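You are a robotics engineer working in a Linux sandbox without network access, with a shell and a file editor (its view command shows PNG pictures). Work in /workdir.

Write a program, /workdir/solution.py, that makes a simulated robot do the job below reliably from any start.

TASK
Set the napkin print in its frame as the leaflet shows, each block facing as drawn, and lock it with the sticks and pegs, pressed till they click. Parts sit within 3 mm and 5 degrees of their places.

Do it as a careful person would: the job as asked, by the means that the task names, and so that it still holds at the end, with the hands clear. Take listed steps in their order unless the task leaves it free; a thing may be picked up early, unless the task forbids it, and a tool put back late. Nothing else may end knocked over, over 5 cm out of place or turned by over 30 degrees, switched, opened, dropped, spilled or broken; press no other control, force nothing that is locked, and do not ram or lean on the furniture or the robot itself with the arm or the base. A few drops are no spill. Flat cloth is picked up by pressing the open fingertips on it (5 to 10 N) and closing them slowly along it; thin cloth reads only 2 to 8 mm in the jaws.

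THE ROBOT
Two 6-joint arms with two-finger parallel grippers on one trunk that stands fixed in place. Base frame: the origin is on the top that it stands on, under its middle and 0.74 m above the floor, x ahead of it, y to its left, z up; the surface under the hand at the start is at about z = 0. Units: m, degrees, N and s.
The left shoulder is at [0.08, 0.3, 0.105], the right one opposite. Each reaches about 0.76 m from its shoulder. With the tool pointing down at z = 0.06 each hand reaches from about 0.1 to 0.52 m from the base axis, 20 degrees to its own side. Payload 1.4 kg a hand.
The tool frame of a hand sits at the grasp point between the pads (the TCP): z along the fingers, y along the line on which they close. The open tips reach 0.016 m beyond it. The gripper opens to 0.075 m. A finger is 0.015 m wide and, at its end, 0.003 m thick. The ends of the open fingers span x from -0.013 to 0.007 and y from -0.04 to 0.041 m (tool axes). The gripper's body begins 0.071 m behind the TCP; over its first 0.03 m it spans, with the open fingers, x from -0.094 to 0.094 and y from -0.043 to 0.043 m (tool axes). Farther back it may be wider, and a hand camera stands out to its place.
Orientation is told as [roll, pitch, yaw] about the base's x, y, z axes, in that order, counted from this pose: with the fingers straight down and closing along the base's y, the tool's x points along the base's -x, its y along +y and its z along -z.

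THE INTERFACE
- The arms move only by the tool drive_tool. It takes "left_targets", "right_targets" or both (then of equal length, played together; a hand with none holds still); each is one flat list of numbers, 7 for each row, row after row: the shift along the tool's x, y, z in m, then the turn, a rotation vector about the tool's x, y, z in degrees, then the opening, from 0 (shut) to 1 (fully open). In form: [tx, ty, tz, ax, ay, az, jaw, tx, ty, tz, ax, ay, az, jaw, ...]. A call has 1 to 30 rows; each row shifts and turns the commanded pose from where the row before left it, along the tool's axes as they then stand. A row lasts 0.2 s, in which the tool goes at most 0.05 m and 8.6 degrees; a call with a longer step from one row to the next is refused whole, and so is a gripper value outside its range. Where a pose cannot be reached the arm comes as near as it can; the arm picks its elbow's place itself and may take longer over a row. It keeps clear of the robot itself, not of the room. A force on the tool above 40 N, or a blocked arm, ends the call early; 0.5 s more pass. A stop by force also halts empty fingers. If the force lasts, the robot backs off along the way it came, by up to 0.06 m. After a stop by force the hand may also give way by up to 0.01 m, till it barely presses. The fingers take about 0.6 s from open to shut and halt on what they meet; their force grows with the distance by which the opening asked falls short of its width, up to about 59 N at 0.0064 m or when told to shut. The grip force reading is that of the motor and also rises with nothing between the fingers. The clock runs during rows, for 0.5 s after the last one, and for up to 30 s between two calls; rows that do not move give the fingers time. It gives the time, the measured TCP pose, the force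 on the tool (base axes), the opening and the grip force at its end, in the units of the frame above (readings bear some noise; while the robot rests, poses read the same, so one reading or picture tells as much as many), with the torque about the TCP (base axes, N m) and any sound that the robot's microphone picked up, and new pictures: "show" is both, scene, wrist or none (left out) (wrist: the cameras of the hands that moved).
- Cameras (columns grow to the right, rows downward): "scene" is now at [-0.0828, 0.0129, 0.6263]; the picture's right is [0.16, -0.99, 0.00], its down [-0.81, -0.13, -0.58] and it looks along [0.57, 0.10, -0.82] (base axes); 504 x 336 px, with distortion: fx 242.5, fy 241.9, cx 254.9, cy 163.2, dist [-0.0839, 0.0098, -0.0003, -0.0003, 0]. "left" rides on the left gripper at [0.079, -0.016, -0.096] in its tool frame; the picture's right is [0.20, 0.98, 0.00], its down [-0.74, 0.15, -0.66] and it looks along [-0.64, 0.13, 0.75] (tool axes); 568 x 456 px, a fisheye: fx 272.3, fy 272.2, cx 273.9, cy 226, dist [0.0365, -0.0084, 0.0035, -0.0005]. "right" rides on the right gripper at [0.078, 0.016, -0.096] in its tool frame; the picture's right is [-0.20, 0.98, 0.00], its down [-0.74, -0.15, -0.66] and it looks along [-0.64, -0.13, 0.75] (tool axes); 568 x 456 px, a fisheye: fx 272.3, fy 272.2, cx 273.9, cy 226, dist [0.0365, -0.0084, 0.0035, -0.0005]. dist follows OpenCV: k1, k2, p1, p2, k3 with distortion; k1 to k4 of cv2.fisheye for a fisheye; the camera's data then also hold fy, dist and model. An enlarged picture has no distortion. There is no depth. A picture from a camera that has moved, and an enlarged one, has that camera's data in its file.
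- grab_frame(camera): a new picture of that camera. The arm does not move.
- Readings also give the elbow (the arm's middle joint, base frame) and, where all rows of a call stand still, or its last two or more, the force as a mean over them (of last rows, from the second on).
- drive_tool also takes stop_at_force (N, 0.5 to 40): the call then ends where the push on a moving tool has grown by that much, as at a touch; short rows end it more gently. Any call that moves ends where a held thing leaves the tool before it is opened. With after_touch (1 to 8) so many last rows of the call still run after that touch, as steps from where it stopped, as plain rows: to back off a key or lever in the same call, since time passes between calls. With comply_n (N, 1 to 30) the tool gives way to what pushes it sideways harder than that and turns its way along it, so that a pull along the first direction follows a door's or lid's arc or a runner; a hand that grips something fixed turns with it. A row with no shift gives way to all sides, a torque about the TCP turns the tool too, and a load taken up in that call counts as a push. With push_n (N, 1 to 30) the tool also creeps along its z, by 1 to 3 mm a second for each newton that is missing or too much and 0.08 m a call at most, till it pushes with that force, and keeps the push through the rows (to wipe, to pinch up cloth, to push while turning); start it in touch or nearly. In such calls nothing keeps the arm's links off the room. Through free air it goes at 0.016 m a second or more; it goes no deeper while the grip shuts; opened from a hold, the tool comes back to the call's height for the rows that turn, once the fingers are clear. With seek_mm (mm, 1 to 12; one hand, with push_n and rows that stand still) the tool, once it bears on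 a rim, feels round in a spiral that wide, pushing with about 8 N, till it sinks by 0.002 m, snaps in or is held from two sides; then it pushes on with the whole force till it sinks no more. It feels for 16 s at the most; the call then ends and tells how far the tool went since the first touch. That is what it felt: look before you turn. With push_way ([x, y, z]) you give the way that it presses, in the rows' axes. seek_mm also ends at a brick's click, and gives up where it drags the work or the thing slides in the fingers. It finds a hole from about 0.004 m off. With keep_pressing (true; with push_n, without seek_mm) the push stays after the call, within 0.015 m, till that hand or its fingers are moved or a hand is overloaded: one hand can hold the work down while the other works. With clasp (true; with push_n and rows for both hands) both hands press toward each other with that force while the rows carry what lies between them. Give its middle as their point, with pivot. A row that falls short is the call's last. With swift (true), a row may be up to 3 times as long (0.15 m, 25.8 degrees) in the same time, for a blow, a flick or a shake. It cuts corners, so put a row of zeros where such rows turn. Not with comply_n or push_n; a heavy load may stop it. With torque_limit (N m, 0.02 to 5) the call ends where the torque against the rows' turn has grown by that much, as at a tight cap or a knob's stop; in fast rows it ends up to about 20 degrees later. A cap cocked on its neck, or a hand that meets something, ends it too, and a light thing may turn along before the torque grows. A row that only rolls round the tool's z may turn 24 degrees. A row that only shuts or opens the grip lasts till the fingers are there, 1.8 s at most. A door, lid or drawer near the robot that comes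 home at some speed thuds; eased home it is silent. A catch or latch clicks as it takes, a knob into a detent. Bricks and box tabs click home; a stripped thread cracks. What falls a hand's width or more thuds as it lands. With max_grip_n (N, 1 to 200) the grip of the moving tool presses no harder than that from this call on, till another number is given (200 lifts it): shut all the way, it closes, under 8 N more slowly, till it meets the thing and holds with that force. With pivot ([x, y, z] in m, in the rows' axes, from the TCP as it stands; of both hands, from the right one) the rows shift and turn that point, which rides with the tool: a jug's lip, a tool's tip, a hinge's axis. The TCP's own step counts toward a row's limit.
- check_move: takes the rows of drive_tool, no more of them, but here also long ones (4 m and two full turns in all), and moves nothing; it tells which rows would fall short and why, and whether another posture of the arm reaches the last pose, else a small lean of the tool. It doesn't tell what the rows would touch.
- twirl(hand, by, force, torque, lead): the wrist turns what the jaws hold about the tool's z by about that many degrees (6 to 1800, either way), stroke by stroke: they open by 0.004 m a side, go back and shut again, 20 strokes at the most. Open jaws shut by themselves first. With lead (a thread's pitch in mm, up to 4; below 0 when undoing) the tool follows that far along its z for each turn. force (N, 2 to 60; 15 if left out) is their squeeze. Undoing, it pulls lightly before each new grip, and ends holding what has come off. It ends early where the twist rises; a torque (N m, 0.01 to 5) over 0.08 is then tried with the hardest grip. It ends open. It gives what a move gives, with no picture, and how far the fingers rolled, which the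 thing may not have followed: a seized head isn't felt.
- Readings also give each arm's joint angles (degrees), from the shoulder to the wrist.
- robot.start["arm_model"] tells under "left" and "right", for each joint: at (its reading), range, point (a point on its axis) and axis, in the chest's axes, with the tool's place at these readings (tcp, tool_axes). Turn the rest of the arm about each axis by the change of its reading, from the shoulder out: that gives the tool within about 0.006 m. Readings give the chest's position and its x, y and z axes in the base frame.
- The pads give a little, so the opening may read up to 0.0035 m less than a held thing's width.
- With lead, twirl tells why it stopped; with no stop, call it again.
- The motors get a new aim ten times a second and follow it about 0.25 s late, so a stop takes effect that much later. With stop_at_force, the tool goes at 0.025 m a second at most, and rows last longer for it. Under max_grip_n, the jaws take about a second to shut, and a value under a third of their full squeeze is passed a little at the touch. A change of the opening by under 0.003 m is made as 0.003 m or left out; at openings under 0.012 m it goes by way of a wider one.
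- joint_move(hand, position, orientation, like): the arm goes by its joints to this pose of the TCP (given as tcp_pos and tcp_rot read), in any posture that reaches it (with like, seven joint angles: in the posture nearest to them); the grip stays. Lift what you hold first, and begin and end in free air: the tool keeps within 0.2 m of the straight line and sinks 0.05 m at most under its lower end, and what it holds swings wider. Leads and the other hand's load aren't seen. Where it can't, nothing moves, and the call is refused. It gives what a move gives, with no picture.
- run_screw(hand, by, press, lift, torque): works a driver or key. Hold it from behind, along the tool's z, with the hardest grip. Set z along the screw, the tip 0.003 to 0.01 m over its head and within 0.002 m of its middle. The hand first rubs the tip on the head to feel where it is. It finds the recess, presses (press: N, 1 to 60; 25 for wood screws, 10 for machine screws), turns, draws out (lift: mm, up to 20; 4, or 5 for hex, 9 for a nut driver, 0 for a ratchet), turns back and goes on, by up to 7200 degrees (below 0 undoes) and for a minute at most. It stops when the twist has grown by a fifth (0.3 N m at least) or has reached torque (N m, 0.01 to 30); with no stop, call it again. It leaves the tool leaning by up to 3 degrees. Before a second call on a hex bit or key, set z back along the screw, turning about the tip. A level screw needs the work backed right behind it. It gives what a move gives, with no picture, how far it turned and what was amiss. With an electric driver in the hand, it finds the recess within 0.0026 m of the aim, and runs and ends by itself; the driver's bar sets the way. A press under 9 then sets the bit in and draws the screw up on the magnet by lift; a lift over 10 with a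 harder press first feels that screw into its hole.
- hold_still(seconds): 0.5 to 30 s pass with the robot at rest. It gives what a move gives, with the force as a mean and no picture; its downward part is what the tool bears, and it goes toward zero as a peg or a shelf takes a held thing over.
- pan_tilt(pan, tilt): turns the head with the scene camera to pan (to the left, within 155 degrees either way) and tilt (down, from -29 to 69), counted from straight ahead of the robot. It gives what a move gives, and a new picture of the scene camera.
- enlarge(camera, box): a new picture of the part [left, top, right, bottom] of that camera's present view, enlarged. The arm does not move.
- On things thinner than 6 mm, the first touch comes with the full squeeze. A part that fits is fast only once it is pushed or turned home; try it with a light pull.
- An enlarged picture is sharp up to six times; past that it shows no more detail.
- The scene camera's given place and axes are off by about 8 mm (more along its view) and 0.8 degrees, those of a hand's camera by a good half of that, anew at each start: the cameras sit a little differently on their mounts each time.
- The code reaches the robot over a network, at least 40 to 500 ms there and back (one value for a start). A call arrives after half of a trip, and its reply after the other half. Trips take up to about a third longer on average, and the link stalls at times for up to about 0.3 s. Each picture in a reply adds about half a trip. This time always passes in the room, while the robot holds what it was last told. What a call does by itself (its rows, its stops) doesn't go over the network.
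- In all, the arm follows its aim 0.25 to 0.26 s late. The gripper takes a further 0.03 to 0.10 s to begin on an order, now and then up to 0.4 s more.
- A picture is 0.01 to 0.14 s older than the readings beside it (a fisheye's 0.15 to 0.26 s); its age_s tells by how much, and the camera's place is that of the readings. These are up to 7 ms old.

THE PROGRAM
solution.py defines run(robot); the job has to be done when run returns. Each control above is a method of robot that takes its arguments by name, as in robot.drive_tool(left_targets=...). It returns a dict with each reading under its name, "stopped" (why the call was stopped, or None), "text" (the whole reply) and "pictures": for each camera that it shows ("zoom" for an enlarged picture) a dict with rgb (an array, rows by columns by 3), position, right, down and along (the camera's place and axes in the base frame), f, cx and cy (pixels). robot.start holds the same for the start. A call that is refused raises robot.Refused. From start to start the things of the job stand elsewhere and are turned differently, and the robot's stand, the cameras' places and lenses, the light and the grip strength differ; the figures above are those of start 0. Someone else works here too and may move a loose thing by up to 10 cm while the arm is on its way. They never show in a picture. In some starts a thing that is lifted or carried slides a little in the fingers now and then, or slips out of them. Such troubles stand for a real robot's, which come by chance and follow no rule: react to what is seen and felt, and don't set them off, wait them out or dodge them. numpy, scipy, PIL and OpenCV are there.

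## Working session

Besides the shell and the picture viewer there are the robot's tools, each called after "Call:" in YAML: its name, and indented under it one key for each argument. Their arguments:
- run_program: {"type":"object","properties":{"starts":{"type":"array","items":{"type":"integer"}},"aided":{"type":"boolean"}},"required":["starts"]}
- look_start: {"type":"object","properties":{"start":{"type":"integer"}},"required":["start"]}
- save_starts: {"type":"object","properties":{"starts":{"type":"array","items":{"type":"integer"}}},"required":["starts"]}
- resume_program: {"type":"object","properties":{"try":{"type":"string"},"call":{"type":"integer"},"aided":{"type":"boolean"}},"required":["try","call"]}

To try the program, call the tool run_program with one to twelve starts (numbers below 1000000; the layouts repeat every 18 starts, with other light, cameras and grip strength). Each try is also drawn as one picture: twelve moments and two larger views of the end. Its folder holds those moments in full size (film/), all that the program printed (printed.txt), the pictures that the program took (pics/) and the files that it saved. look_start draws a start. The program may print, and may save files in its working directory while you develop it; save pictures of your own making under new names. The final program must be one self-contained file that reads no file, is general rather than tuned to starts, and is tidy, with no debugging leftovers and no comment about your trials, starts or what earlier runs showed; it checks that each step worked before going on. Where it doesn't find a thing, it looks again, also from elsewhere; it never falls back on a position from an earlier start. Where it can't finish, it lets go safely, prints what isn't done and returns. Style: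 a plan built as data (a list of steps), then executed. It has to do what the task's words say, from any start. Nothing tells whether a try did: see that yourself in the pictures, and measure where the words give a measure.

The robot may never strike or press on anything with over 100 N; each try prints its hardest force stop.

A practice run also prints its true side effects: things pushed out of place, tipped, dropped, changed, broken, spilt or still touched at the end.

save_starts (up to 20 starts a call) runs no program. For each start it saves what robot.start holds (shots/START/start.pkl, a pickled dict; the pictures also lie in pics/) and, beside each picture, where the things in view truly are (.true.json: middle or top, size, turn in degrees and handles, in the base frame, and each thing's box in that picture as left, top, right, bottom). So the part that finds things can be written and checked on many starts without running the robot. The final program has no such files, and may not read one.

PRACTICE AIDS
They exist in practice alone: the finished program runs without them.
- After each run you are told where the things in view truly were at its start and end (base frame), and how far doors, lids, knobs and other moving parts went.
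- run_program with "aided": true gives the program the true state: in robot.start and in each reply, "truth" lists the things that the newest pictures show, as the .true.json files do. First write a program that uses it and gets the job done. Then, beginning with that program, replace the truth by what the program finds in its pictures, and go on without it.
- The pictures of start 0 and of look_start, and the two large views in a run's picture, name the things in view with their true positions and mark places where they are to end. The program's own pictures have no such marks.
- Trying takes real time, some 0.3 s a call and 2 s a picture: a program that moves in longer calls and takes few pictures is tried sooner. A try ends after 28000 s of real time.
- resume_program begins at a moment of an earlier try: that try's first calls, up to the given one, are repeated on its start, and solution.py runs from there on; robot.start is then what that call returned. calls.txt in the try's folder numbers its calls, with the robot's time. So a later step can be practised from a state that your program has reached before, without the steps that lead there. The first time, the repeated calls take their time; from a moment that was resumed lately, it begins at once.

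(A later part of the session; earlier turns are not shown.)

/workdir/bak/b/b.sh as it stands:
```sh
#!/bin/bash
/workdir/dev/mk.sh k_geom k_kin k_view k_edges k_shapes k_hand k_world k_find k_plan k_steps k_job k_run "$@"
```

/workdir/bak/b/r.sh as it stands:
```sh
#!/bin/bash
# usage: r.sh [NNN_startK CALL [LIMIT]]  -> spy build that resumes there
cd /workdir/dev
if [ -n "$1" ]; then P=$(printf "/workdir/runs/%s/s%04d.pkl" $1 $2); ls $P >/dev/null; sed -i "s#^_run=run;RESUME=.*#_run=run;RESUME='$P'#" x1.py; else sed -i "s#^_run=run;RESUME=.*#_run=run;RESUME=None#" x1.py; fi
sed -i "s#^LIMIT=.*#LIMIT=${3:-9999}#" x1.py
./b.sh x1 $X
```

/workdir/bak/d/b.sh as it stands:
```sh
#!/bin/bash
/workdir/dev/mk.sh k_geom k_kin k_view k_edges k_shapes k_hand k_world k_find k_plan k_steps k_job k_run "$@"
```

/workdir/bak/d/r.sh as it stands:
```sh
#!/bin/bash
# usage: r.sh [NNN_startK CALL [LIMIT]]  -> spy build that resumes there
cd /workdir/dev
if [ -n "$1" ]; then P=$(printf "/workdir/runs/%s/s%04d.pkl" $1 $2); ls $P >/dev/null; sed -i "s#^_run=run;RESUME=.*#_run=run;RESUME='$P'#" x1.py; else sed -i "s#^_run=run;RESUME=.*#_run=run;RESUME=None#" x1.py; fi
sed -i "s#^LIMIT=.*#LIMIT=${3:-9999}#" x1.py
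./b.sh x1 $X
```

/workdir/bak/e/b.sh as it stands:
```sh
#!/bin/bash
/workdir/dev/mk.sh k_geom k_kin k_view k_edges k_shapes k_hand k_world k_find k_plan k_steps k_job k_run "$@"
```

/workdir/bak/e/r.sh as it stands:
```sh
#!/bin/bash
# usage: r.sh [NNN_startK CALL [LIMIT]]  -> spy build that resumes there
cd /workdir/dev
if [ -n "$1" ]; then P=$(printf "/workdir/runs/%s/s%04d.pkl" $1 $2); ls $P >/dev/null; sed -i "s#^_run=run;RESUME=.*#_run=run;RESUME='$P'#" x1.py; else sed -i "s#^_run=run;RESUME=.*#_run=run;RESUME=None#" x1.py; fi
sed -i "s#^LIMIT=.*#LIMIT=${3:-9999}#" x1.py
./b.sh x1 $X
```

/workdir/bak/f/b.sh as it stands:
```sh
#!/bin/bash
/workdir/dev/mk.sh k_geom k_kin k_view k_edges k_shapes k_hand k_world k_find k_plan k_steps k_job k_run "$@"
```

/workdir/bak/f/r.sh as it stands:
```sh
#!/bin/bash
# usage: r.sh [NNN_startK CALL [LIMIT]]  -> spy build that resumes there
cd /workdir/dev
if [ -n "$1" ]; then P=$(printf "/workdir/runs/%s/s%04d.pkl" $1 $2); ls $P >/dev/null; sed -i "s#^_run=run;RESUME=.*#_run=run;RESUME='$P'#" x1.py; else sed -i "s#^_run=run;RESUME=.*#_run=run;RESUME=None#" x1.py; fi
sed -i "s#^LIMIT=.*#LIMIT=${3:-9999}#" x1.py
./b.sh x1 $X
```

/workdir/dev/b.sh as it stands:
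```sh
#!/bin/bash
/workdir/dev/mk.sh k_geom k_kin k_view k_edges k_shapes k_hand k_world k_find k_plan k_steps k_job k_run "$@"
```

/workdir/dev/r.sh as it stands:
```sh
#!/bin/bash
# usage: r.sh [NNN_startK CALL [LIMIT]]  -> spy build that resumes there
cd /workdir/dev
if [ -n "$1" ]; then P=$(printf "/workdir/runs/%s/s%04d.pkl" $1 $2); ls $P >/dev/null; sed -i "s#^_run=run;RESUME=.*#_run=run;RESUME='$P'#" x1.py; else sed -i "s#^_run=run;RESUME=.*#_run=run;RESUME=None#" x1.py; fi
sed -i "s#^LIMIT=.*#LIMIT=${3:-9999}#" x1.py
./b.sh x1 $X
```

```bash
cd /workdir; rm -rf bak/g; cp -r dev bak/g; dev/r.sh "" "" 1400; tail -2 solution.py
```

```text
    except Exception: say(traceback.format_exc());raise
    print('calls',CALLS[0],'cpu',round(time.process_time()))
```

Call:
run_program:
  starts: [290,298,299,300,301,302,303,304,305]

```text
start 290: the program ran to its end; ended at 1327 s after 719 calls; force stops 0; side effects: none; picture: runs/048_start290/film.png
truly, at the start (base frame, m): corner block middle [0.172, 0.145, 0.015], turned 115.0 degrees; corner block middle [0.166, 0.256, 0.012], turned 29.0 degrees; corner block middle [0.243, 0.398, 0.021], turned 7.0 degrees; corner block middle [0.33, 0.207, 0.021], turned -63.0 degrees; long border block middle [0.399, 0.233, 0.021], turned 116.0 degrees; long border block middle [0.308, 0.285, 0.021], turned -54.0 degrees; short border block middle [0.276, -0.131, 0.021], turned -155.0 degrees; short border block middle [0.33, -0.115, 0.021], turned -90.0 degrees; flower block middle [0.428, -0.162, 0.021], turned 73.0 degrees; long locking stick middle [0.494, 0.049, 0.005], turned -94.0 degrees; short locking stick middle [0.303, -0.244, 0.018], turned 158.0 degrees; taper peg middle [0.223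, -0.191, 0.017], turned -142.0 degrees; taper peg middle [0.346, -0.168, 0.017], turned -160.0 degrees; printing parts board middle [0.325, 0.05, 0.011], turned -90.0 degrees; printing frame middle [0.29, 0.05, 0.019], turned -90.0 degrees; printing leaflet middle [0.629, -0.025, 0.133], turned -84.0 degrees
truly, at the end (base frame, m): corner block middle [0.268, 0.124, 0.03], turned 0.0 degrees; corner block middle [0.268, 0.004, 0.03], turned 90.0 degrees; corner block middle [0.339, 0.124, 0.03], turned -90.0 degrees; corner block middle [0.339, 0.004, 0.03], turned -180.0 degrees; long border block middle [0.268, 0.064, 0.03], turned 90.0 degrees; long border block middle [0.339, 0.064, 0.03], turned -90.0 degrees; short border block middle [0.304, 0.124, 0.03], turned 0.0 degrees; short border block middle [0.304, 0.004, 0.03], turned -180.0 degrees; flower block middle [0.304, 0.064, 0.03], turned -90.0 degrees; long locking stick middle [0.251, 0.05, 0.027], turned -90.0 degrees; short locking stick middle [0.304, -0.012, 0.027], turned 180.0 degrees; taper peg middle [0.238, 0.063, 0.035], turned -56.0 degrees; taper peg middle [0.303, -0.026, 0.035], turned -72.0 degrees
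Trying again: something is in the way of the right hand.
The print is set and locked.
calls 719 cpu 127

start 298: the program ran to its end; ended at 1644 s after 745 calls; force stops 0; side effects: none; picture: runs/048_start298/film.png
truly, at the start (base frame, m): corner block middle [0.163, 0.2, 0.012], turned -107.0 degrees; corner block middle [0.154, 0.315, 0.012], turned 121.0 degrees; corner block middle [0.489, 0.304, 0.012], turned -78.0 degrees; corner block middle [0.3, 0.26, 0.021], turned 180.0 degrees; long border block middle [0.4, 0.271, 0.021], turned 65.0 degrees; long border block middle [0.294, 0.321, 0.021], turned -10.0 degrees; short border block middle [0.245, -0.065, 0.021], turned 0.0 degrees; short border block middle [0.333, -0.087, 0.021], turned 141.0 degrees; flower block middle [0.254, -0.218, 0.021], turned 95.0 degrees; long locking stick middle [0.413, 0.006, 0.018], turned -85.0 degrees; short locking stick middle [0.435, -0.314, 0.015], turned -28.0 degrees; taper peg middle [0.467, -0.091, 0.014], turned -94.0 degrees; taper peg middle [0.451, -0.259, 0.017], turned -145.0 degrees; printing parts board middle [0.325, 0.1, 0.011], turned -90.0 degrees; printing frame middle [0.29, 0.1, 0.019], turned -90.0 degrees; printing leaflet middle [0.626, 0.064, 0.133], turned -101.0 degrees
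truly, at the end (base frame, m): corner block middle [0.268, 0.054, 0.03], turned 90.0 degrees; corner block middle [0.339, 0.054, 0.03], turned 180.0 degrees; corner block middle [0.268, 0.174, 0.03], turned 0.0 degrees; corner block middle [0.34, 0.174, 0.03], turned -90.0 degrees; long border block middle [0.268, 0.114, 0.03], turned 90.0 degrees; long border block middle [0.34, 0.114, 0.03], turned -90.0 degrees; short border block middle [0.304, 0.174, 0.03], turned 0.0 degrees; short border block middle [0.304, 0.054, 0.03], turned 180.0 degrees; flower block middle [0.304, 0.114, 0.03], turned -90.0 degrees; long locking stick middle [0.251, 0.1, 0.027], turned -90.0 degrees; short locking stick middle [0.304, 0.037, 0.027], turned 0.0 degrees; taper peg middle [0.303, 0.024, 0.035], turned -86.0 degrees; taper peg middle [0.238, 0.113, 0.035], turned -86.0 degrees
Trying again: the grip on the peg reads 19.3 mm.
The print is set and locked.
calls 745 cpu 163

start 299: the program ran to its end; ended at 1363 s after 633 calls; force stops 0; side effects: none; picture: runs/048_start299/film.png
truly, at the start (base frame, m): corner block middle [0.155, 0.159, 0.012], turned -41.0 degrees; corner block middle [0.259, 0.379, 0.021], turned -87.0 degrees; corner block middle [0.222, 0.362, 0.021], turned -4.0 degrees; corner block middle [0.418, 0.174, 0.021], turned 49.0 degrees; long border block middle [0.338, 0.163, 0.021], turned -115.0 degrees; long border block middle [0.315, 0.323, 0.021], turned -91.0 degrees; short border block middle [0.241, -0.134, 0.021], turned -139.0 degrees; short border block middle [0.369, -0.161, 0.021], turned 93.0 degrees; flower block middle [0.322, -0.324, 0.021], turned 74.0 degrees; long locking stick middle [0.433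, 0.054, 0.018], turned -76.0 degrees; short locking stick middle [0.456, -0.334, 0.018], turned -75.0 degrees; taper peg middle [0.409, -0.428, 0.008], turned -128.0 degrees; taper peg middle [0.415, -0.239, 0.017], turned 23.0 degrees; printing leaflet middle [0.599, -0.062, 0.133], turned -90.0 degrees; printing parts board middle [0.325, 0.0, 0.011], turned -90.0 degrees; dress form middle [0.61, 0.47, 0.03], turned 80.0 degrees
truly, at the end (base frame, m): corner block middle [0.339, -0.046, 0.03], turned 180.0 degrees; corner block middle [0.268, 0.074, 0.03], turned 0.0 degrees; corner block middle [0.268, -0.046, 0.03], turned 90.0 degrees; corner block middle [0.34, 0.074, 0.03], turned -90.0 degrees; long border block middle [0.268, 0.014, 0.03], turned 90.0 degrees; long border block middle [0.339, 0.014, 0.03], turned -90.0 degrees; short border block middle [0.304, -0.046, 0.03], turned 180.0 degrees; short border block middle [0.304, 0.074, 0.03], turned 0.0 degrees; flower block middle [0.304, 0.014, 0.03], turned -90.0 degrees; long locking stick middle [0.251, 0.0, 0.027], turned -90.0 degrees; short locking stick middle [0.303, -0.062, 0.027], turned 180.0 degrees; taper peg middle [0.302, -0.074, 0.035], turned 108.0 degrees; taper peg middle [0.238, 0.013, 0.035], turned -41.0 degrees
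The print is set and locked.
calls 633 cpu 99

start 300: the program ran to its end; ended at 1563 s after 799 calls; force stops 0; side effects: none; picture: runs/048_start300/film.png
truly, at the start (base frame, m): corner block middle [0.142, 0.068, 0.012], turned 6.0 degrees; corner block middle [0.231, 0.198, 0.021], turned 11.0 degrees; corner block middle [0.488, 0.076, 0.012], turned -113.0 degrees; corner block middle [0.255, 0.146, 0.021], turned 120.0 degrees; long border block middle [0.377, 0.12, 0.021], turned 114.0 degrees; long border block middle [0.224, 0.324, 0.021], turned 33.0 degrees; short border block middle [0.255, -0.193, 0.021], turned 116.0 degrees; short border block middle [0.344, -0.224, 0.021], turned 35.0 degrees; flower block middle [0.262, -0.298, 0.021], turned 78.0 degrees; long locking stick middle [0.446, -0.056, 0.018], turned 118.0 degrees; short locking stick middle [0.368, -0.51, 0.009], turned -156.0 degrees; taper peg middle [0.262, -0.428, 0.017], turned -7.0 degrees; taper peg middle [0.459, -0.21, 0.015], turned -17.0 degrees; printing parts board middle [0.325, -0.05, 0.011], turned -90.0 degrees; printing frame middle [0.29, -0.05, 0.019], turned -90.0 degrees; dress form middle [0.61, 0.42, 0.03], turned 80.0 degrees
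truly, at the end (base frame, m): corner block middle [0.268, 0.024, 0.03], turned 0.0 degrees; corner block middle [0.34, 0.024, 0.03], turned -90.0 degrees; corner block middle [0.268, -0.096, 0.03], turned 90.0 degrees; corner block middle [0.339, -0.096, 0.03], turned -180.0 degrees; long border block middle [0.268, -0.036, 0.03], turned 90.0 degrees; long border block middle [0.34, -0.036, 0.03], turned -90.0 degrees; short border block middle [0.304, -0.096, 0.03], turned 180.0 degrees; short border block middle [0.304, 0.024, 0.03], turned 0.0 degrees; flower block middle [0.304, -0.036, 0.03], turned -90.0 degrees; long locking stick middle [0.251, -0.049, 0.027], turned -90.0 degrees; short locking stick middle [0.304, -0.113, 0.027], turned 180.0 degrees; taper peg middle [0.238, -0.037, 0.035], turned -57.0 degrees; taper peg middle [0.303, -0.126, 0.035], turned 49.0 degrees
Trying again: something is in the way of the right hand.
Trying again: the grip on the peg reads 19.4 mm.
The print is set and locked.
calls 799 cpu 127

start 301: the program ran to its end; ended at 1243 s after 650 calls; force stops 0; side effects: none; picture: runs/048_start301/film.png
truly, at the start (base frame, m): corner block middle [0.209, 0.205, 0.021], turned 30.0 degrees; corner block middle [0.313, 0.373, 0.021], turned -162.0 degrees; corner block middle [0.245, 0.361, 0.021], turned 113.0 degrees; corner block middle [0.3, 0.16, 0.021], turned 180.0 degrees; long border block middle [0.397, 0.187, 0.021], turned -4.0 degrees; long border block middle [0.3, 0.27, 0.021], turned -90.0 degrees; short border block middle [0.331, -0.143, 0.021], turned 134.0 degrees; short border block middle [0.43, -0.164, 0.021], turned 119.0 degrees; flower block middle [0.254, -0.332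, 0.021], turned -111.0 degrees; long locking stick middle [0.42, 0.062, 0.018], turned 81.0 degrees; short locking stick middle [0.455, -0.269, 0.018], turned 81.0 degrees; taper peg middle [0.329, -0.309, 0.017], turned -129.0 degrees; taper peg middle [0.501, -0.467, 0.008], turned -172.0 degrees; printing parts board middle [0.325, 0.0, 0.011], turned -90.0 degrees; dress form middle [0.61, 0.47, 0.03], turned 80.0 degrees; printing frame middle [0.29, 0.0, 0.019], turned -90.0 degrees
truly, at the end (base frame, m): corner block middle [0.268, 0.074, 0.03], turned 0.0 degrees; corner block middle [0.34, 0.074, 0.03], turned -90.0 degrees; corner block middle [0.268, -0.046, 0.03], turned 90.0 degrees; corner block middle [0.34, -0.046, 0.03], turned 180.0 degrees; long border block middle [0.268, 0.014, 0.03], turned 90.0 degrees; long border block middle [0.34, 0.014, 0.03], turned -90.0 degrees; short border block middle [0.304, 0.074, 0.03], turned 0.0 degrees; short border block middle [0.304, -0.046, 0.03], turned 180.0 degrees; flower block middle [0.304, 0.014, 0.03], turned -90.0 degrees; long locking stick middle [0.251, 0.001, 0.027], turned 90.0 degrees; short locking stick middle [0.304, -0.063, 0.027], turned 0.0 degrees; taper peg middle [0.238, 0.013, 0.035], turned -142.0 degrees; taper peg middle [0.302, -0.076, 0.036], turned 124.0 degrees
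Trying again: the corner is not where it was.
Trying again: the right arm was stopped: stopped in row 14 (right hand): the held thing left the tool; the commanded pose is now the measured one.
The print is set and locked.
calls 650 cpu 130

start 302: the program ran to its end; ended at 1258 s after 687 calls; force stops 0; side effects: none; picture: runs/048_start302/film.png
truly, at the start (base frame, m): corner block middle [0.22, 0.296, 0.021], turned -56.0 degrees; corner block middle [0.255, 0.444, 0.021], turned 105.0 degrees; corner block middle [0.45, 0.29, 0.021], turned 168.0 degrees; corner block middle [0.346, -0.061, 0.021], turned 11.0 degrees; long border block middle [0.343, 0.287, 0.021], turned -90.0 degrees; long border block middle [0.297, 0.332, 0.021], turned -93.0 degrees; short border block middle [0.245, -0.065, 0.021], turned 0.0 degrees; short border block middle [0.398, -0.032, 0.021], turned 82.0 degrees; flower block middle [0.284, -0.17, 0.021], turned 72.0 degrees; long locking stick middle [0.414, 0.132, 0.018], turned -112.0 degrees; short locking stick middle [0.322, -0.296, 0.018], turned -55.0 degrees; taper peg middle [0.442, -0.051, 0.017], turned -83.0 degrees; taper peg middle [0.393, -0.324, 0.008], turned 42.0 degrees; printing parts board middle [0.325, 0.1, 0.011], turned -90.0 degrees; printing frame middle [0.29, 0.1, 0.019], turned -90.0 degrees; printing leaflet middle [0.608, 0.071, 0.133], turned -84.0 degrees
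truly, at the end (base frame, m): corner block middle [0.268, 0.054, 0.03], turned 90.0 degrees; corner block middle [0.339, 0.054, 0.03], turned 180.0 degrees; corner block middle [0.34, 0.174, 0.03], turned -90.0 degrees; corner block middle [0.268, 0.174, 0.03], turned 0.0 degrees; long border block middle [0.34, 0.114, 0.03], turned -90.0 degrees; long border block middle [0.268, 0.114, 0.03], turned 90.0 degrees; short border block middle [0.304, 0.174, 0.03], turned 0.0 degrees; short border block middle [0.304, 0.054, 0.03], turned 180.0 degrees; flower block middle [0.304, 0.114, 0.03], turned -90.0 degrees; long locking stick middle [0.251, 0.1, 0.027], turned -90.0 degrees; short locking stick middle [0.304, 0.038, 0.027], turned 0.0 degrees; taper peg middle [0.303, 0.024, 0.035], turned 71.0 degrees; taper peg middle [0.238, 0.113, 0.035], turned -102.0 degrees
Trying again: something is in the way of the left hand.
The print is set and locked.
calls 687 cpu 97

start 303: the program ran to its end; ended at 1304 s after 737 calls; force stops 0; side effects: none; picture: runs/048_start303/film.png
truly, at the start (base frame, m): corner block middle [0.169, 0.091, 0.012], turned -161.0 degrees; corner block middle [0.253, 0.491, 0.021], turned -108.0 degrees; corner block middle [0.305, 0.369, 0.021], turned 87.0 degrees; corner block middle [0.274, 0.239, 0.021], turned -140.0 degrees; long border block middle [0.371, 0.267, 0.021], turned 105.0 degrees; long border block middle [0.229, 0.319, 0.021], turned 57.0 degrees; short border block middle [0.41, -0.049, 0.021], turned -53.0 degrees; short border block middle [0.353, -0.056, 0.021], turned 85.0 degrees; flower block middle [0.163, -0.128, 0.017], turned -107.0 degrees; long locking stick middle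 [0.419, 0.196, 0.018], turned 91.0 degrees; short locking stick middle [0.359, -0.325, 0.005], turned 19.0 degrees; taper peg middle [0.284, -0.266, 0.017], turned -140.0 degrees; taper peg middle [0.36, -0.239, 0.024], turned 153.0 degrees; printing parts board middle [0.325, 0.1, 0.011], turned -90.0 degrees; printing frame middle [0.29, 0.1, 0.019], turned -90.0 degrees; printing leaflet middle [0.636, 0.096, 0.133], turned -77.0 degrees
truly, at the end (base frame, m): corner block middle [0.268, 0.174, 0.03], turned 0.0 degrees; corner block middle [0.34, 0.054, 0.03], turned 180.0 degrees; corner block middle [0.34, 0.174, 0.03], turned -90.0 degrees; corner block middle [0.268, 0.054, 0.03], turned 90.0 degrees; long border block middle [0.34, 0.114, 0.03], turned -90.0 degrees; long border block middle [0.268, 0.114, 0.03], turned 90.0 degrees; short border block middle [0.304, 0.174, 0.03], turned 0.0 degrees; short border block middle [0.304, 0.054, 0.03], turned 180.0 degrees; flower block middle [0.304, 0.114, 0.03], turned -90.0 degrees; long locking stick middle [0.251, 0.101, 0.027], turned -90.0 degrees; short locking stick middle [0.304, 0.038, 0.027], turned 0.0 degrees; taper peg middle [0.238, 0.113, 0.035], turned -62.0 degrees; taper peg middle [0.303, 0.025, 0.035], turned -101.0 degrees
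Trying again: the left arm was stopped: stopped in row 5 (left hand): the held thing left the tool; the commanded pose is now the measured one.
Trying again: the long stick is not in its place.
The print is set and locked.
calls 737 cpu 130

start 304: the program ran to its end; ended at 1233 s after 645 calls; force stops 0; side effects: none; picture: runs/048_start304/film.png
truly, at the start (base frame, m): corner block middle [0.151, 0.138, 0.012], turned 18.0 degrees; corner block middle [0.227, 0.362, 0.021], turned 119.0 degrees; corner block middle [0.416, 0.312, 0.021], turned -73.0 degrees; corner block middle [0.405, 0.218, 0.021], turned -37.0 degrees; long border block middle [0.33, 0.267, 0.021], turned -109.0 degrees; long border block middle [0.316, 0.462, 0.021], turned 2.0 degrees; short border block middle [0.302, -0.109, 0.021], turned -154.0 degrees; short border block middle [0.379, -0.039, 0.021], turned -149.0 degrees; flower block middle [0.29, -0.179, 0.021], turned 175.0 degrees; long locking stick middle [0.455, 0.163, 0.018], turned -90.0 degrees; short locking stick middle [0.273, -0.256, 0.018], turned -12.0 degrees; taper peg middle [0.432, -0.112, 0.017], turned -99.0 degrees; taper peg middle [0.349, -0.282, 0.017], turned 92.0 degrees; printing parts board middle [0.325, 0.1, 0.011], turned -90.0 degrees; printing frame middle [0.29, 0.1, 0.019], turned -90.0 degrees; printing leaflet middle [0.619, 0.089, 0.133], turned -93.0 degrees
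truly, at the end (base frame, m): corner block middle [0.268, 0.054, 0.03], turned 90.0 degrees; corner block middle [0.268, 0.174, 0.03], turned 0.0 degrees; corner block middle [0.34, 0.174, 0.03], turned -90.0 degrees; corner block middle [0.34, 0.054, 0.03], turned 180.0 degrees; long border block middle [0.34, 0.114, 0.03], turned -90.0 degrees; long border block middle [0.268, 0.114, 0.03], turned 90.0 degrees; short border block middle [0.304, 0.054, 0.03], turned 180.0 degrees; short border block middle [0.304, 0.174, 0.03], turned 0.0 degrees; flower block middle [0.304, 0.114, 0.03], turned -90.0 degrees; long locking stick middle [0.251, 0.1, 0.027], turned -90.0 degrees; short locking stick middle [0.304, 0.038, 0.027], turned 0.0 degrees; taper peg middle [0.303, 0.024, 0.035], turned 78.0 degrees; taper peg middle [0.238, 0.113, 0.035], turned -12.0 degrees
The print is set and locked.
calls 645 cpu 113

start 305: the program ran to its end; ended at 1407 s after 674 calls; force stops 0; side effects: none; picture: runs/048_start305/film.png
truly, at the start (base frame, m): corner block middle [0.146, 0.017, 0.012], turned 37.0 degrees; corner block middle [0.253, 0.27, 0.021], turned 76.0 degrees; corner block middle [0.406, 0.123, 0.021], turned 89.0 degrees; corner block middle [0.413, 0.082, 0.021], turned -38.0 degrees; long border block middle [0.331, 0.087, 0.021], turned -94.0 degrees; long border block middle [0.127, 0.144, 0.012], turned -48.0 degrees; short border block middle [0.323, -0.283, 0.021], turned 66.0 degrees; short border block middle [0.404, -0.308, 0.021], turned 132.0 degrees; flower block middle [0.26, -0.45, 0.021], turned -81.0 degrees; long locking stick middle [0.43, -0.14, 0.018], turned -72.0 degrees; short locking stick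 middle [0.319, -0.413, 0.018], turned 77.0 degrees; taper peg middle [0.369, -0.486, 0.017], turned -8.0 degrees; taper peg middle [0.448, -0.366, 0.017], turned 28.0 degrees; printing leaflet middle [0.604, -0.179, 0.133], turned -88.0 degrees; printing parts board middle [0.325, -0.1, 0.011], turned -90.0 degrees; printing frame middle [0.29, -0.1, 0.019], turned -90.0 degrees
truly, at the end (base frame, m): corner block middle [0.34, -0.027, 0.03], turned -90.0 degrees; corner block middle [0.268, -0.027, 0.03], turned 0.0 degrees; corner block middle [0.268, -0.146, 0.03], turned 90.0 degrees; corner block middle [0.34, -0.146, 0.03], turned 180.0 degrees; long border block middle [0.268, -0.086, 0.03], turned 90.0 degrees; long border block middle [0.34, -0.086, 0.03], turned -90.0 degrees; short border block middle [0.304, -0.027, 0.03], turned 0.0 degrees; short border block middle [0.304, -0.146, 0.03], turned -180.0 degrees; flower block middle [0.304, -0.086, 0.03], turned -90.0 degrees; long locking stick middle [0.251, -0.1, 0.027], turned -90.0 degrees; short locking stick middle [0.304, -0.163, 0.027], turned 0.0 degrees; taper peg middle [0.239, -0.087, 0.035], turned -49.0 degrees; taper peg middle [0.303, -0.176, 0.035], turned -64.0 degrees
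Trying again: the peg is not where it was.
Trying again: the peg is not where it was.
The print is set and locked.
calls 674 cpu 120
```

```bash
cd /workdir; for s in 298 300; do echo == $s; grep -v " lag " runs/048_start$s/log.txt | grep -B9 -A12 "grip on the peg" | cut -c1-190; done; echo == 301; grep -v " lag " runs/048_start301/log.txt | tail -12 | cut -c1-170; echo == in the way; grep -h -B7 "settle off" runs/048*/log.txt | grep -v " lag " | cut -c1-200
```

```text
== 298
      NEW 622 heard snap
      bear [ -0.  -0. -12.] tip off [-0.7 -2.6 -8.9] force [-0.4  1.   8.9] snap [-52.7  10.2  23.6] 54.8
      bear [0. 0. 0.] tip off [ 0.8 -0.3  3.3] force [-0.1 -0.3  1.3] snap [-51.   12.8  27.1] 58.1
FETCH right peg call 626 t 1383.4 cpu 139
  pick peg right cost 7.4 at [ 472.  -101.3   13.6] lean 5 25 tip 11.9 to [140.  -90.    8.3] stage
      glance r 632 0.78 [-0.6  0.5 -0.1  0.   0.1  0.1]
    examine peg 0.79 [ 1.6  0.7 -0.9  1.3 -1.5  3.1]  v088
      glance r 636 0.7 [ 0.5 -0.6 -0.3 -0.  -0.  -0.1]
    examine peg 0.78 [ 0.8  0.8 -1.2  1.3 -1.4  0.1]  v089
   !! pick Trouble('the grip on the peg reads 19.3 mm')
   !! fetch Trouble('the grip on the peg reads 19.3 mm')
    anchor right 645 [ 0.5 -0.4 -0.1  0.1  0.1 -0.1] -> [-0.1  0.2  0.3  0.1  0.1  0. ]
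SURVEY 658 missing {} placed 12 v090
FETCH right peg call 658 t 1432.1 cpu 146
  pick peg right cost 7.6 at [474.3 -99.9  11.5] lean 24 40 tip 6.0 to [140.  -15.    8.3] stage
      glance r 665 0.65 [ 0.4  1.2  2.4  0.3 -0.2  0. ]
    examine peg 0.69 [ 1.   3.9  0.1  1.  -1.1  0.1]  v091
      glance r 668 0.51 [-0.5  1.2  0.7  0.1 -0.   0.1]
    examine peg 0.59 [ 0.4 -0.3 -0.3 -0.   0.   0. ]  v092
      glance r 675 0.54 [ 2.6 -2.  -0.7 -0.1 -0.2 -0.1]
    grip 0.48 [-0.2 -0.1  1.1  0.   0.2  0.1] w 19.6 v093
      glance r 684 0.56 [ 0.6  0.1 -0.8 -0.  -0.1  0.1]
    examine peg 0.62 [ 4.9 -8.7 -0.  -0.   0.  -9.4]  v094
== 300
      NEW 679 heard snap
      bear [ -0.  -0. -20.] tip off [ 3.4  0.  -3.9] force [-1.6 -0.7 18.8] snap [-49.9  13.   23.9] 59.6
      bear [0. 0. 0.] tip off [-0.8  0.8  2.6] force [ 2.8  0.9 -0.1] snap [-52.6  14.   26.6] 62.2
FETCH right peg call 682 t 1341.0 cpu 109
  pick peg right cost 7.3 at [ 467.1 -217.3   15.3] lean 0 25 tip 13.6 to [140.   60.    8.3] stage
      glance r 688 0.93 [-0.   2.6  1.4  0.2 -0.2  0.1]
    examine peg 0.82 [ 2.1  2.7 -0.7 -0.7 -2.3  1. ]  v084
      glance r 690 0.89 [ 0.3 -0.1  0.9  0.1 -0.1 -0.1]
    examine peg 0.79 [ 0.4  0.1 -0.6 -0.6 -2.   0.3]  v085
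   !! pick Trouble('the grip on the peg reads 19.4 mm')
   !! fetch Trouble('the grip on the peg reads 19.4 mm')
    anchor right 696 [-0.1  0.1  0.1  0.  -0.2  0.2] -> [ 0.1 -0.4  0.3  0.  -0.2  0. ]
SURVEY 709 missing {} placed 12 v086
FETCH right peg call 709 t 1372.6 cpu 117
  pick peg right cost 7.0 at [ 469.6 -214.6   14. ] lean 4 25 tip 7.0 to [140.   60.    8.3] stage
      glance r 715 0.92 [-0.1  2.   1.4  0.2 -0.2  0.1]
    examine peg 0.84 [ 0.2 -0.9 -0.7 -0.  -0.1 -1.3]  v087
      glance r 717 0.89 [-0.2  0.9  0.3  0.  -0.   0.1]
    examine peg 0.82 [ 0.2  0.  -0.3 -0.4 -1.3  0.5]  v088
      glance r 725 0.7 [ 0.5 -1.   0.8 -0.2 -0.2 -0.2]
    grip 0.51 [-0.3 -0.3  0.1  0.1  0.4  0.4] w 19.4 v089
      glance r 736 0.81 [ 0.7 -0.4 -0.5 -0.  -0.1  0. ]
    examine peg 0.77 [-0.7 -4.6 -0.1  0.  -0.  -1.2]  v090
== 301
    grip 0.73 [ 0.2  0.1  0.9 -0.1 -0.8  0.1] w 19.4 v085
    sight 0.75 0.89 [ 3.1  3.1  1.8  0.1 -0.1 -0. ] v086
      height over 8.5 [-8.1 -2.2]
      bear [ -0.  -0. -12.] tip off [ 0.7  1.8 -0.9] force [-2.9  2.1 10.5]  [  5.6 -76.1  33.1] 67.3
      bear [-0. -0. -2.] tip off [ 0.7 -0.1  1.5] force [ 1.3 -0.9  1.3]  [  5.6 -78.2  35.4] 69.6
      height over 9.0 [-7.4 -2.4]
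    sight 0.55 0.88 [ 1.6 -0.4  0.   0.3  0.5 -0. ] v087
      NEW 633 heard snap
      bear [ -0.  -0. -12.] tip off [ 1.1  2.1 -7. ] force [-1.1 -0.2 10.3] snap [ 14.2 -73.4  25.5] 61.8
      bear [0. 0. 0.] tip off [1.2 0.3 2.1] force [ 2.  -1.8  0.3] snap [ 14.3 -75.5  27.8] 64.0
    anchor left 638 [ 0.3  0.3  0.8  0.1  0.1 -0. ] -> [ 0.  -0.2 -0.5  0.   0.  -0.1]
SURVEY 650 missing {} placed 13 v088
== in the way
  pick corner right cost 10.7 at [176.1 269.5  11.8] lean 30 30 tip 7.9 to [140.  -60.   11.8] stage
      glance r 391 0.76 [ 1.2 -0.8 -1.9 -0.2 -0.1  0. ]
    examine corner 0.75 [-1.   0.8  0.  -0.   0.   3. ]  v050
      glance r 395 0.71 [ 1.7 -0.4 -0.9 -0.1 -0.1 -0. ]
    examine corner 0.84 [-0.1 -0.4 -0.  -0.   0.   1. ]  v051
      NEW 396 right hand out of reach, approached as far as the arm can row 4 (row 4: the arm would meet the other arm; short by 0.011 m and 2.0 degrees)
   settle off 396 [-3.7 -0.4 -1.   0.  -0.   0.3] q [ 77.8  59.6  38.8  55.1  69.6 -42.1] want [ 77.4  60.2  37.4  56.   69.5 -42.2] time: 724.3 left_tcp_pos: [-0.0196, 0.6121, 0.1279] left_tcp_rot: [
--
      height over 8.1 [-6.4  4.7]
    sight 0.72 0.83 [ 1.6 -0.7  0.  -0.5  0.1  0. ] v077
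      bear [ -0.  -0. -12.] tip off [-0.4 -2.8 -0.8] force [ 0.2  0.  12.9]  [-52.1  10.3  31.7] 67.4
      bear [ -0.  -0. -12.] tip off [-0.4 -2.6 -0.8] force [-2.1 -0.7 11.7]  [-54.3  10.5  31.7] 67.4
      bear [ -0.  -0. -12.] tip off [-0.2 -3.2 -0.7] force [-1.4  0.4 11.3]  [-52.9   7.9  31.7] 67.4
      bear [ -0.  -0. -12.] tip off [-1.3 -3.7 -0.6] force [ 2.   1.2 13.4]  [-54.   11.3  31.9] 67.5
      bear [ -0.  -0. -12.] tip off [-1.5 -3.1 -1. ] force [-2.1 -1.2 11.2]  [-50.9  10.   31.5] 67.1
   settle off 627 [-1.6 -2.5 -0.4 -0.3 -0.  -0. ] q [  36.9   14.6  105.4   70.3   44.1 -100.2] want [  37.    15.1  104.8   70.3   43.9 -100.2] time: 1230.6 left_tcp_pos: [-0.0193, 0.6369, 0.1327] le
--
      glance l 468 0.86 [ 1.   0.7  1.  -0.  -0.2  0.2]
    examine long stick 0.83 [-0.5  0.1  0.1  0.2  0.1  0.1]  v062
      glance l 473 0.82 [-0.6 -0.4 -0.2 -0.1  0.2 -0.1]
    examine long stick 0.86 [ 0.   0.5 -0.1  0.1  0.1 -0. ]  v063
      glance l 480 0.75 [-0.1  0.3  0.3 -0.   0.   0. ]
    grip 0.81 [ 5.6  0.8 -3.6 -1.1 11.9 -0.5] w 9.0 v064
   settle off 493 [ 0.1  2.8 -2.3  0.7  0.  -0.2] q [ 47.5  -1.2 122.3  45.1  76.  -41.1] want [ 47.6  -1.4 122.   45.   75.6 -40.7] time: 885.5 left_tcp_pos: [0.2406, 0.0848, 0.0503] left_tcp_rot: [-
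```

```bash
cd /workdir; dev/b.sh; wc solution.py; tail -40 solution.py; grep -n -i -E "spy|debug|truth|open\(|pickle|imwrite" solution.py | head
```

```text
  2256  14011 113604 solution.py
        part = self.world.part_for(step)
        return part is not None and (part.locked if step.kind == "peg" else np.all(np.abs(self.misfit(part, step)) < (3, 3, 3, 5)))

    def agenda(self, plan):
        """All that is still to be done, as functions to call, in their order."""
        if self.world is None:
            yield self.first_look
        yield from (functools.partial(self.calibrate, hand) for hand in self.hands if not hand.calibrated)
        yield from filter(None, map(self.next_action, plan))

    def work(self, plan):
        troubles, upset = collections.Counter(), False
        for _ in range(150):
            action = self.recover if upset else next(self.agenda(plan), None)
            if action is None:
                return
            try:
                action()
                upset = False
            except (Trouble, self.robot.Refused) as trouble:
                troubles[str(trouble)] += 1
                if troubles.total() > 20 or troubles[str(trouble)] > 5:
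                    break
                print(f"Trying again: {trouble}.")
                upset = True
        raise Defeat("too many attempts have failed")


def run(robot):
    job = Job(robot)
    try:
        job.work(PLAN)
    except Defeat as reason:
        print(f"Stopping, as {reason}.")
    for _ in range(3):
        with contextlib.suppress(Trouble, robot.Refused):
            job.recover()
            break
    left = [step.name for step in PLAN if job.world is None or not job.is_done(step)]
    print(f"Not done: {', '.join(left)}." if left else "The print is set and locked.")
978:    def open(self, millimetres, **options):
1704:            hand.open(opening)
1884:        hand.open(0, max_grip_n=self.GRIP)
1916:        hand.open(hand.width + 1 + Route.RELEASE_GAP)
1918:            hand.open(hand.width + gap - Route.RELEASE_GAP)
1969:                hand.open(hand.width + 6)
2163:        hand.open(0, max_grip_n=self.GRIP)
2167:        hand.open(34)
```

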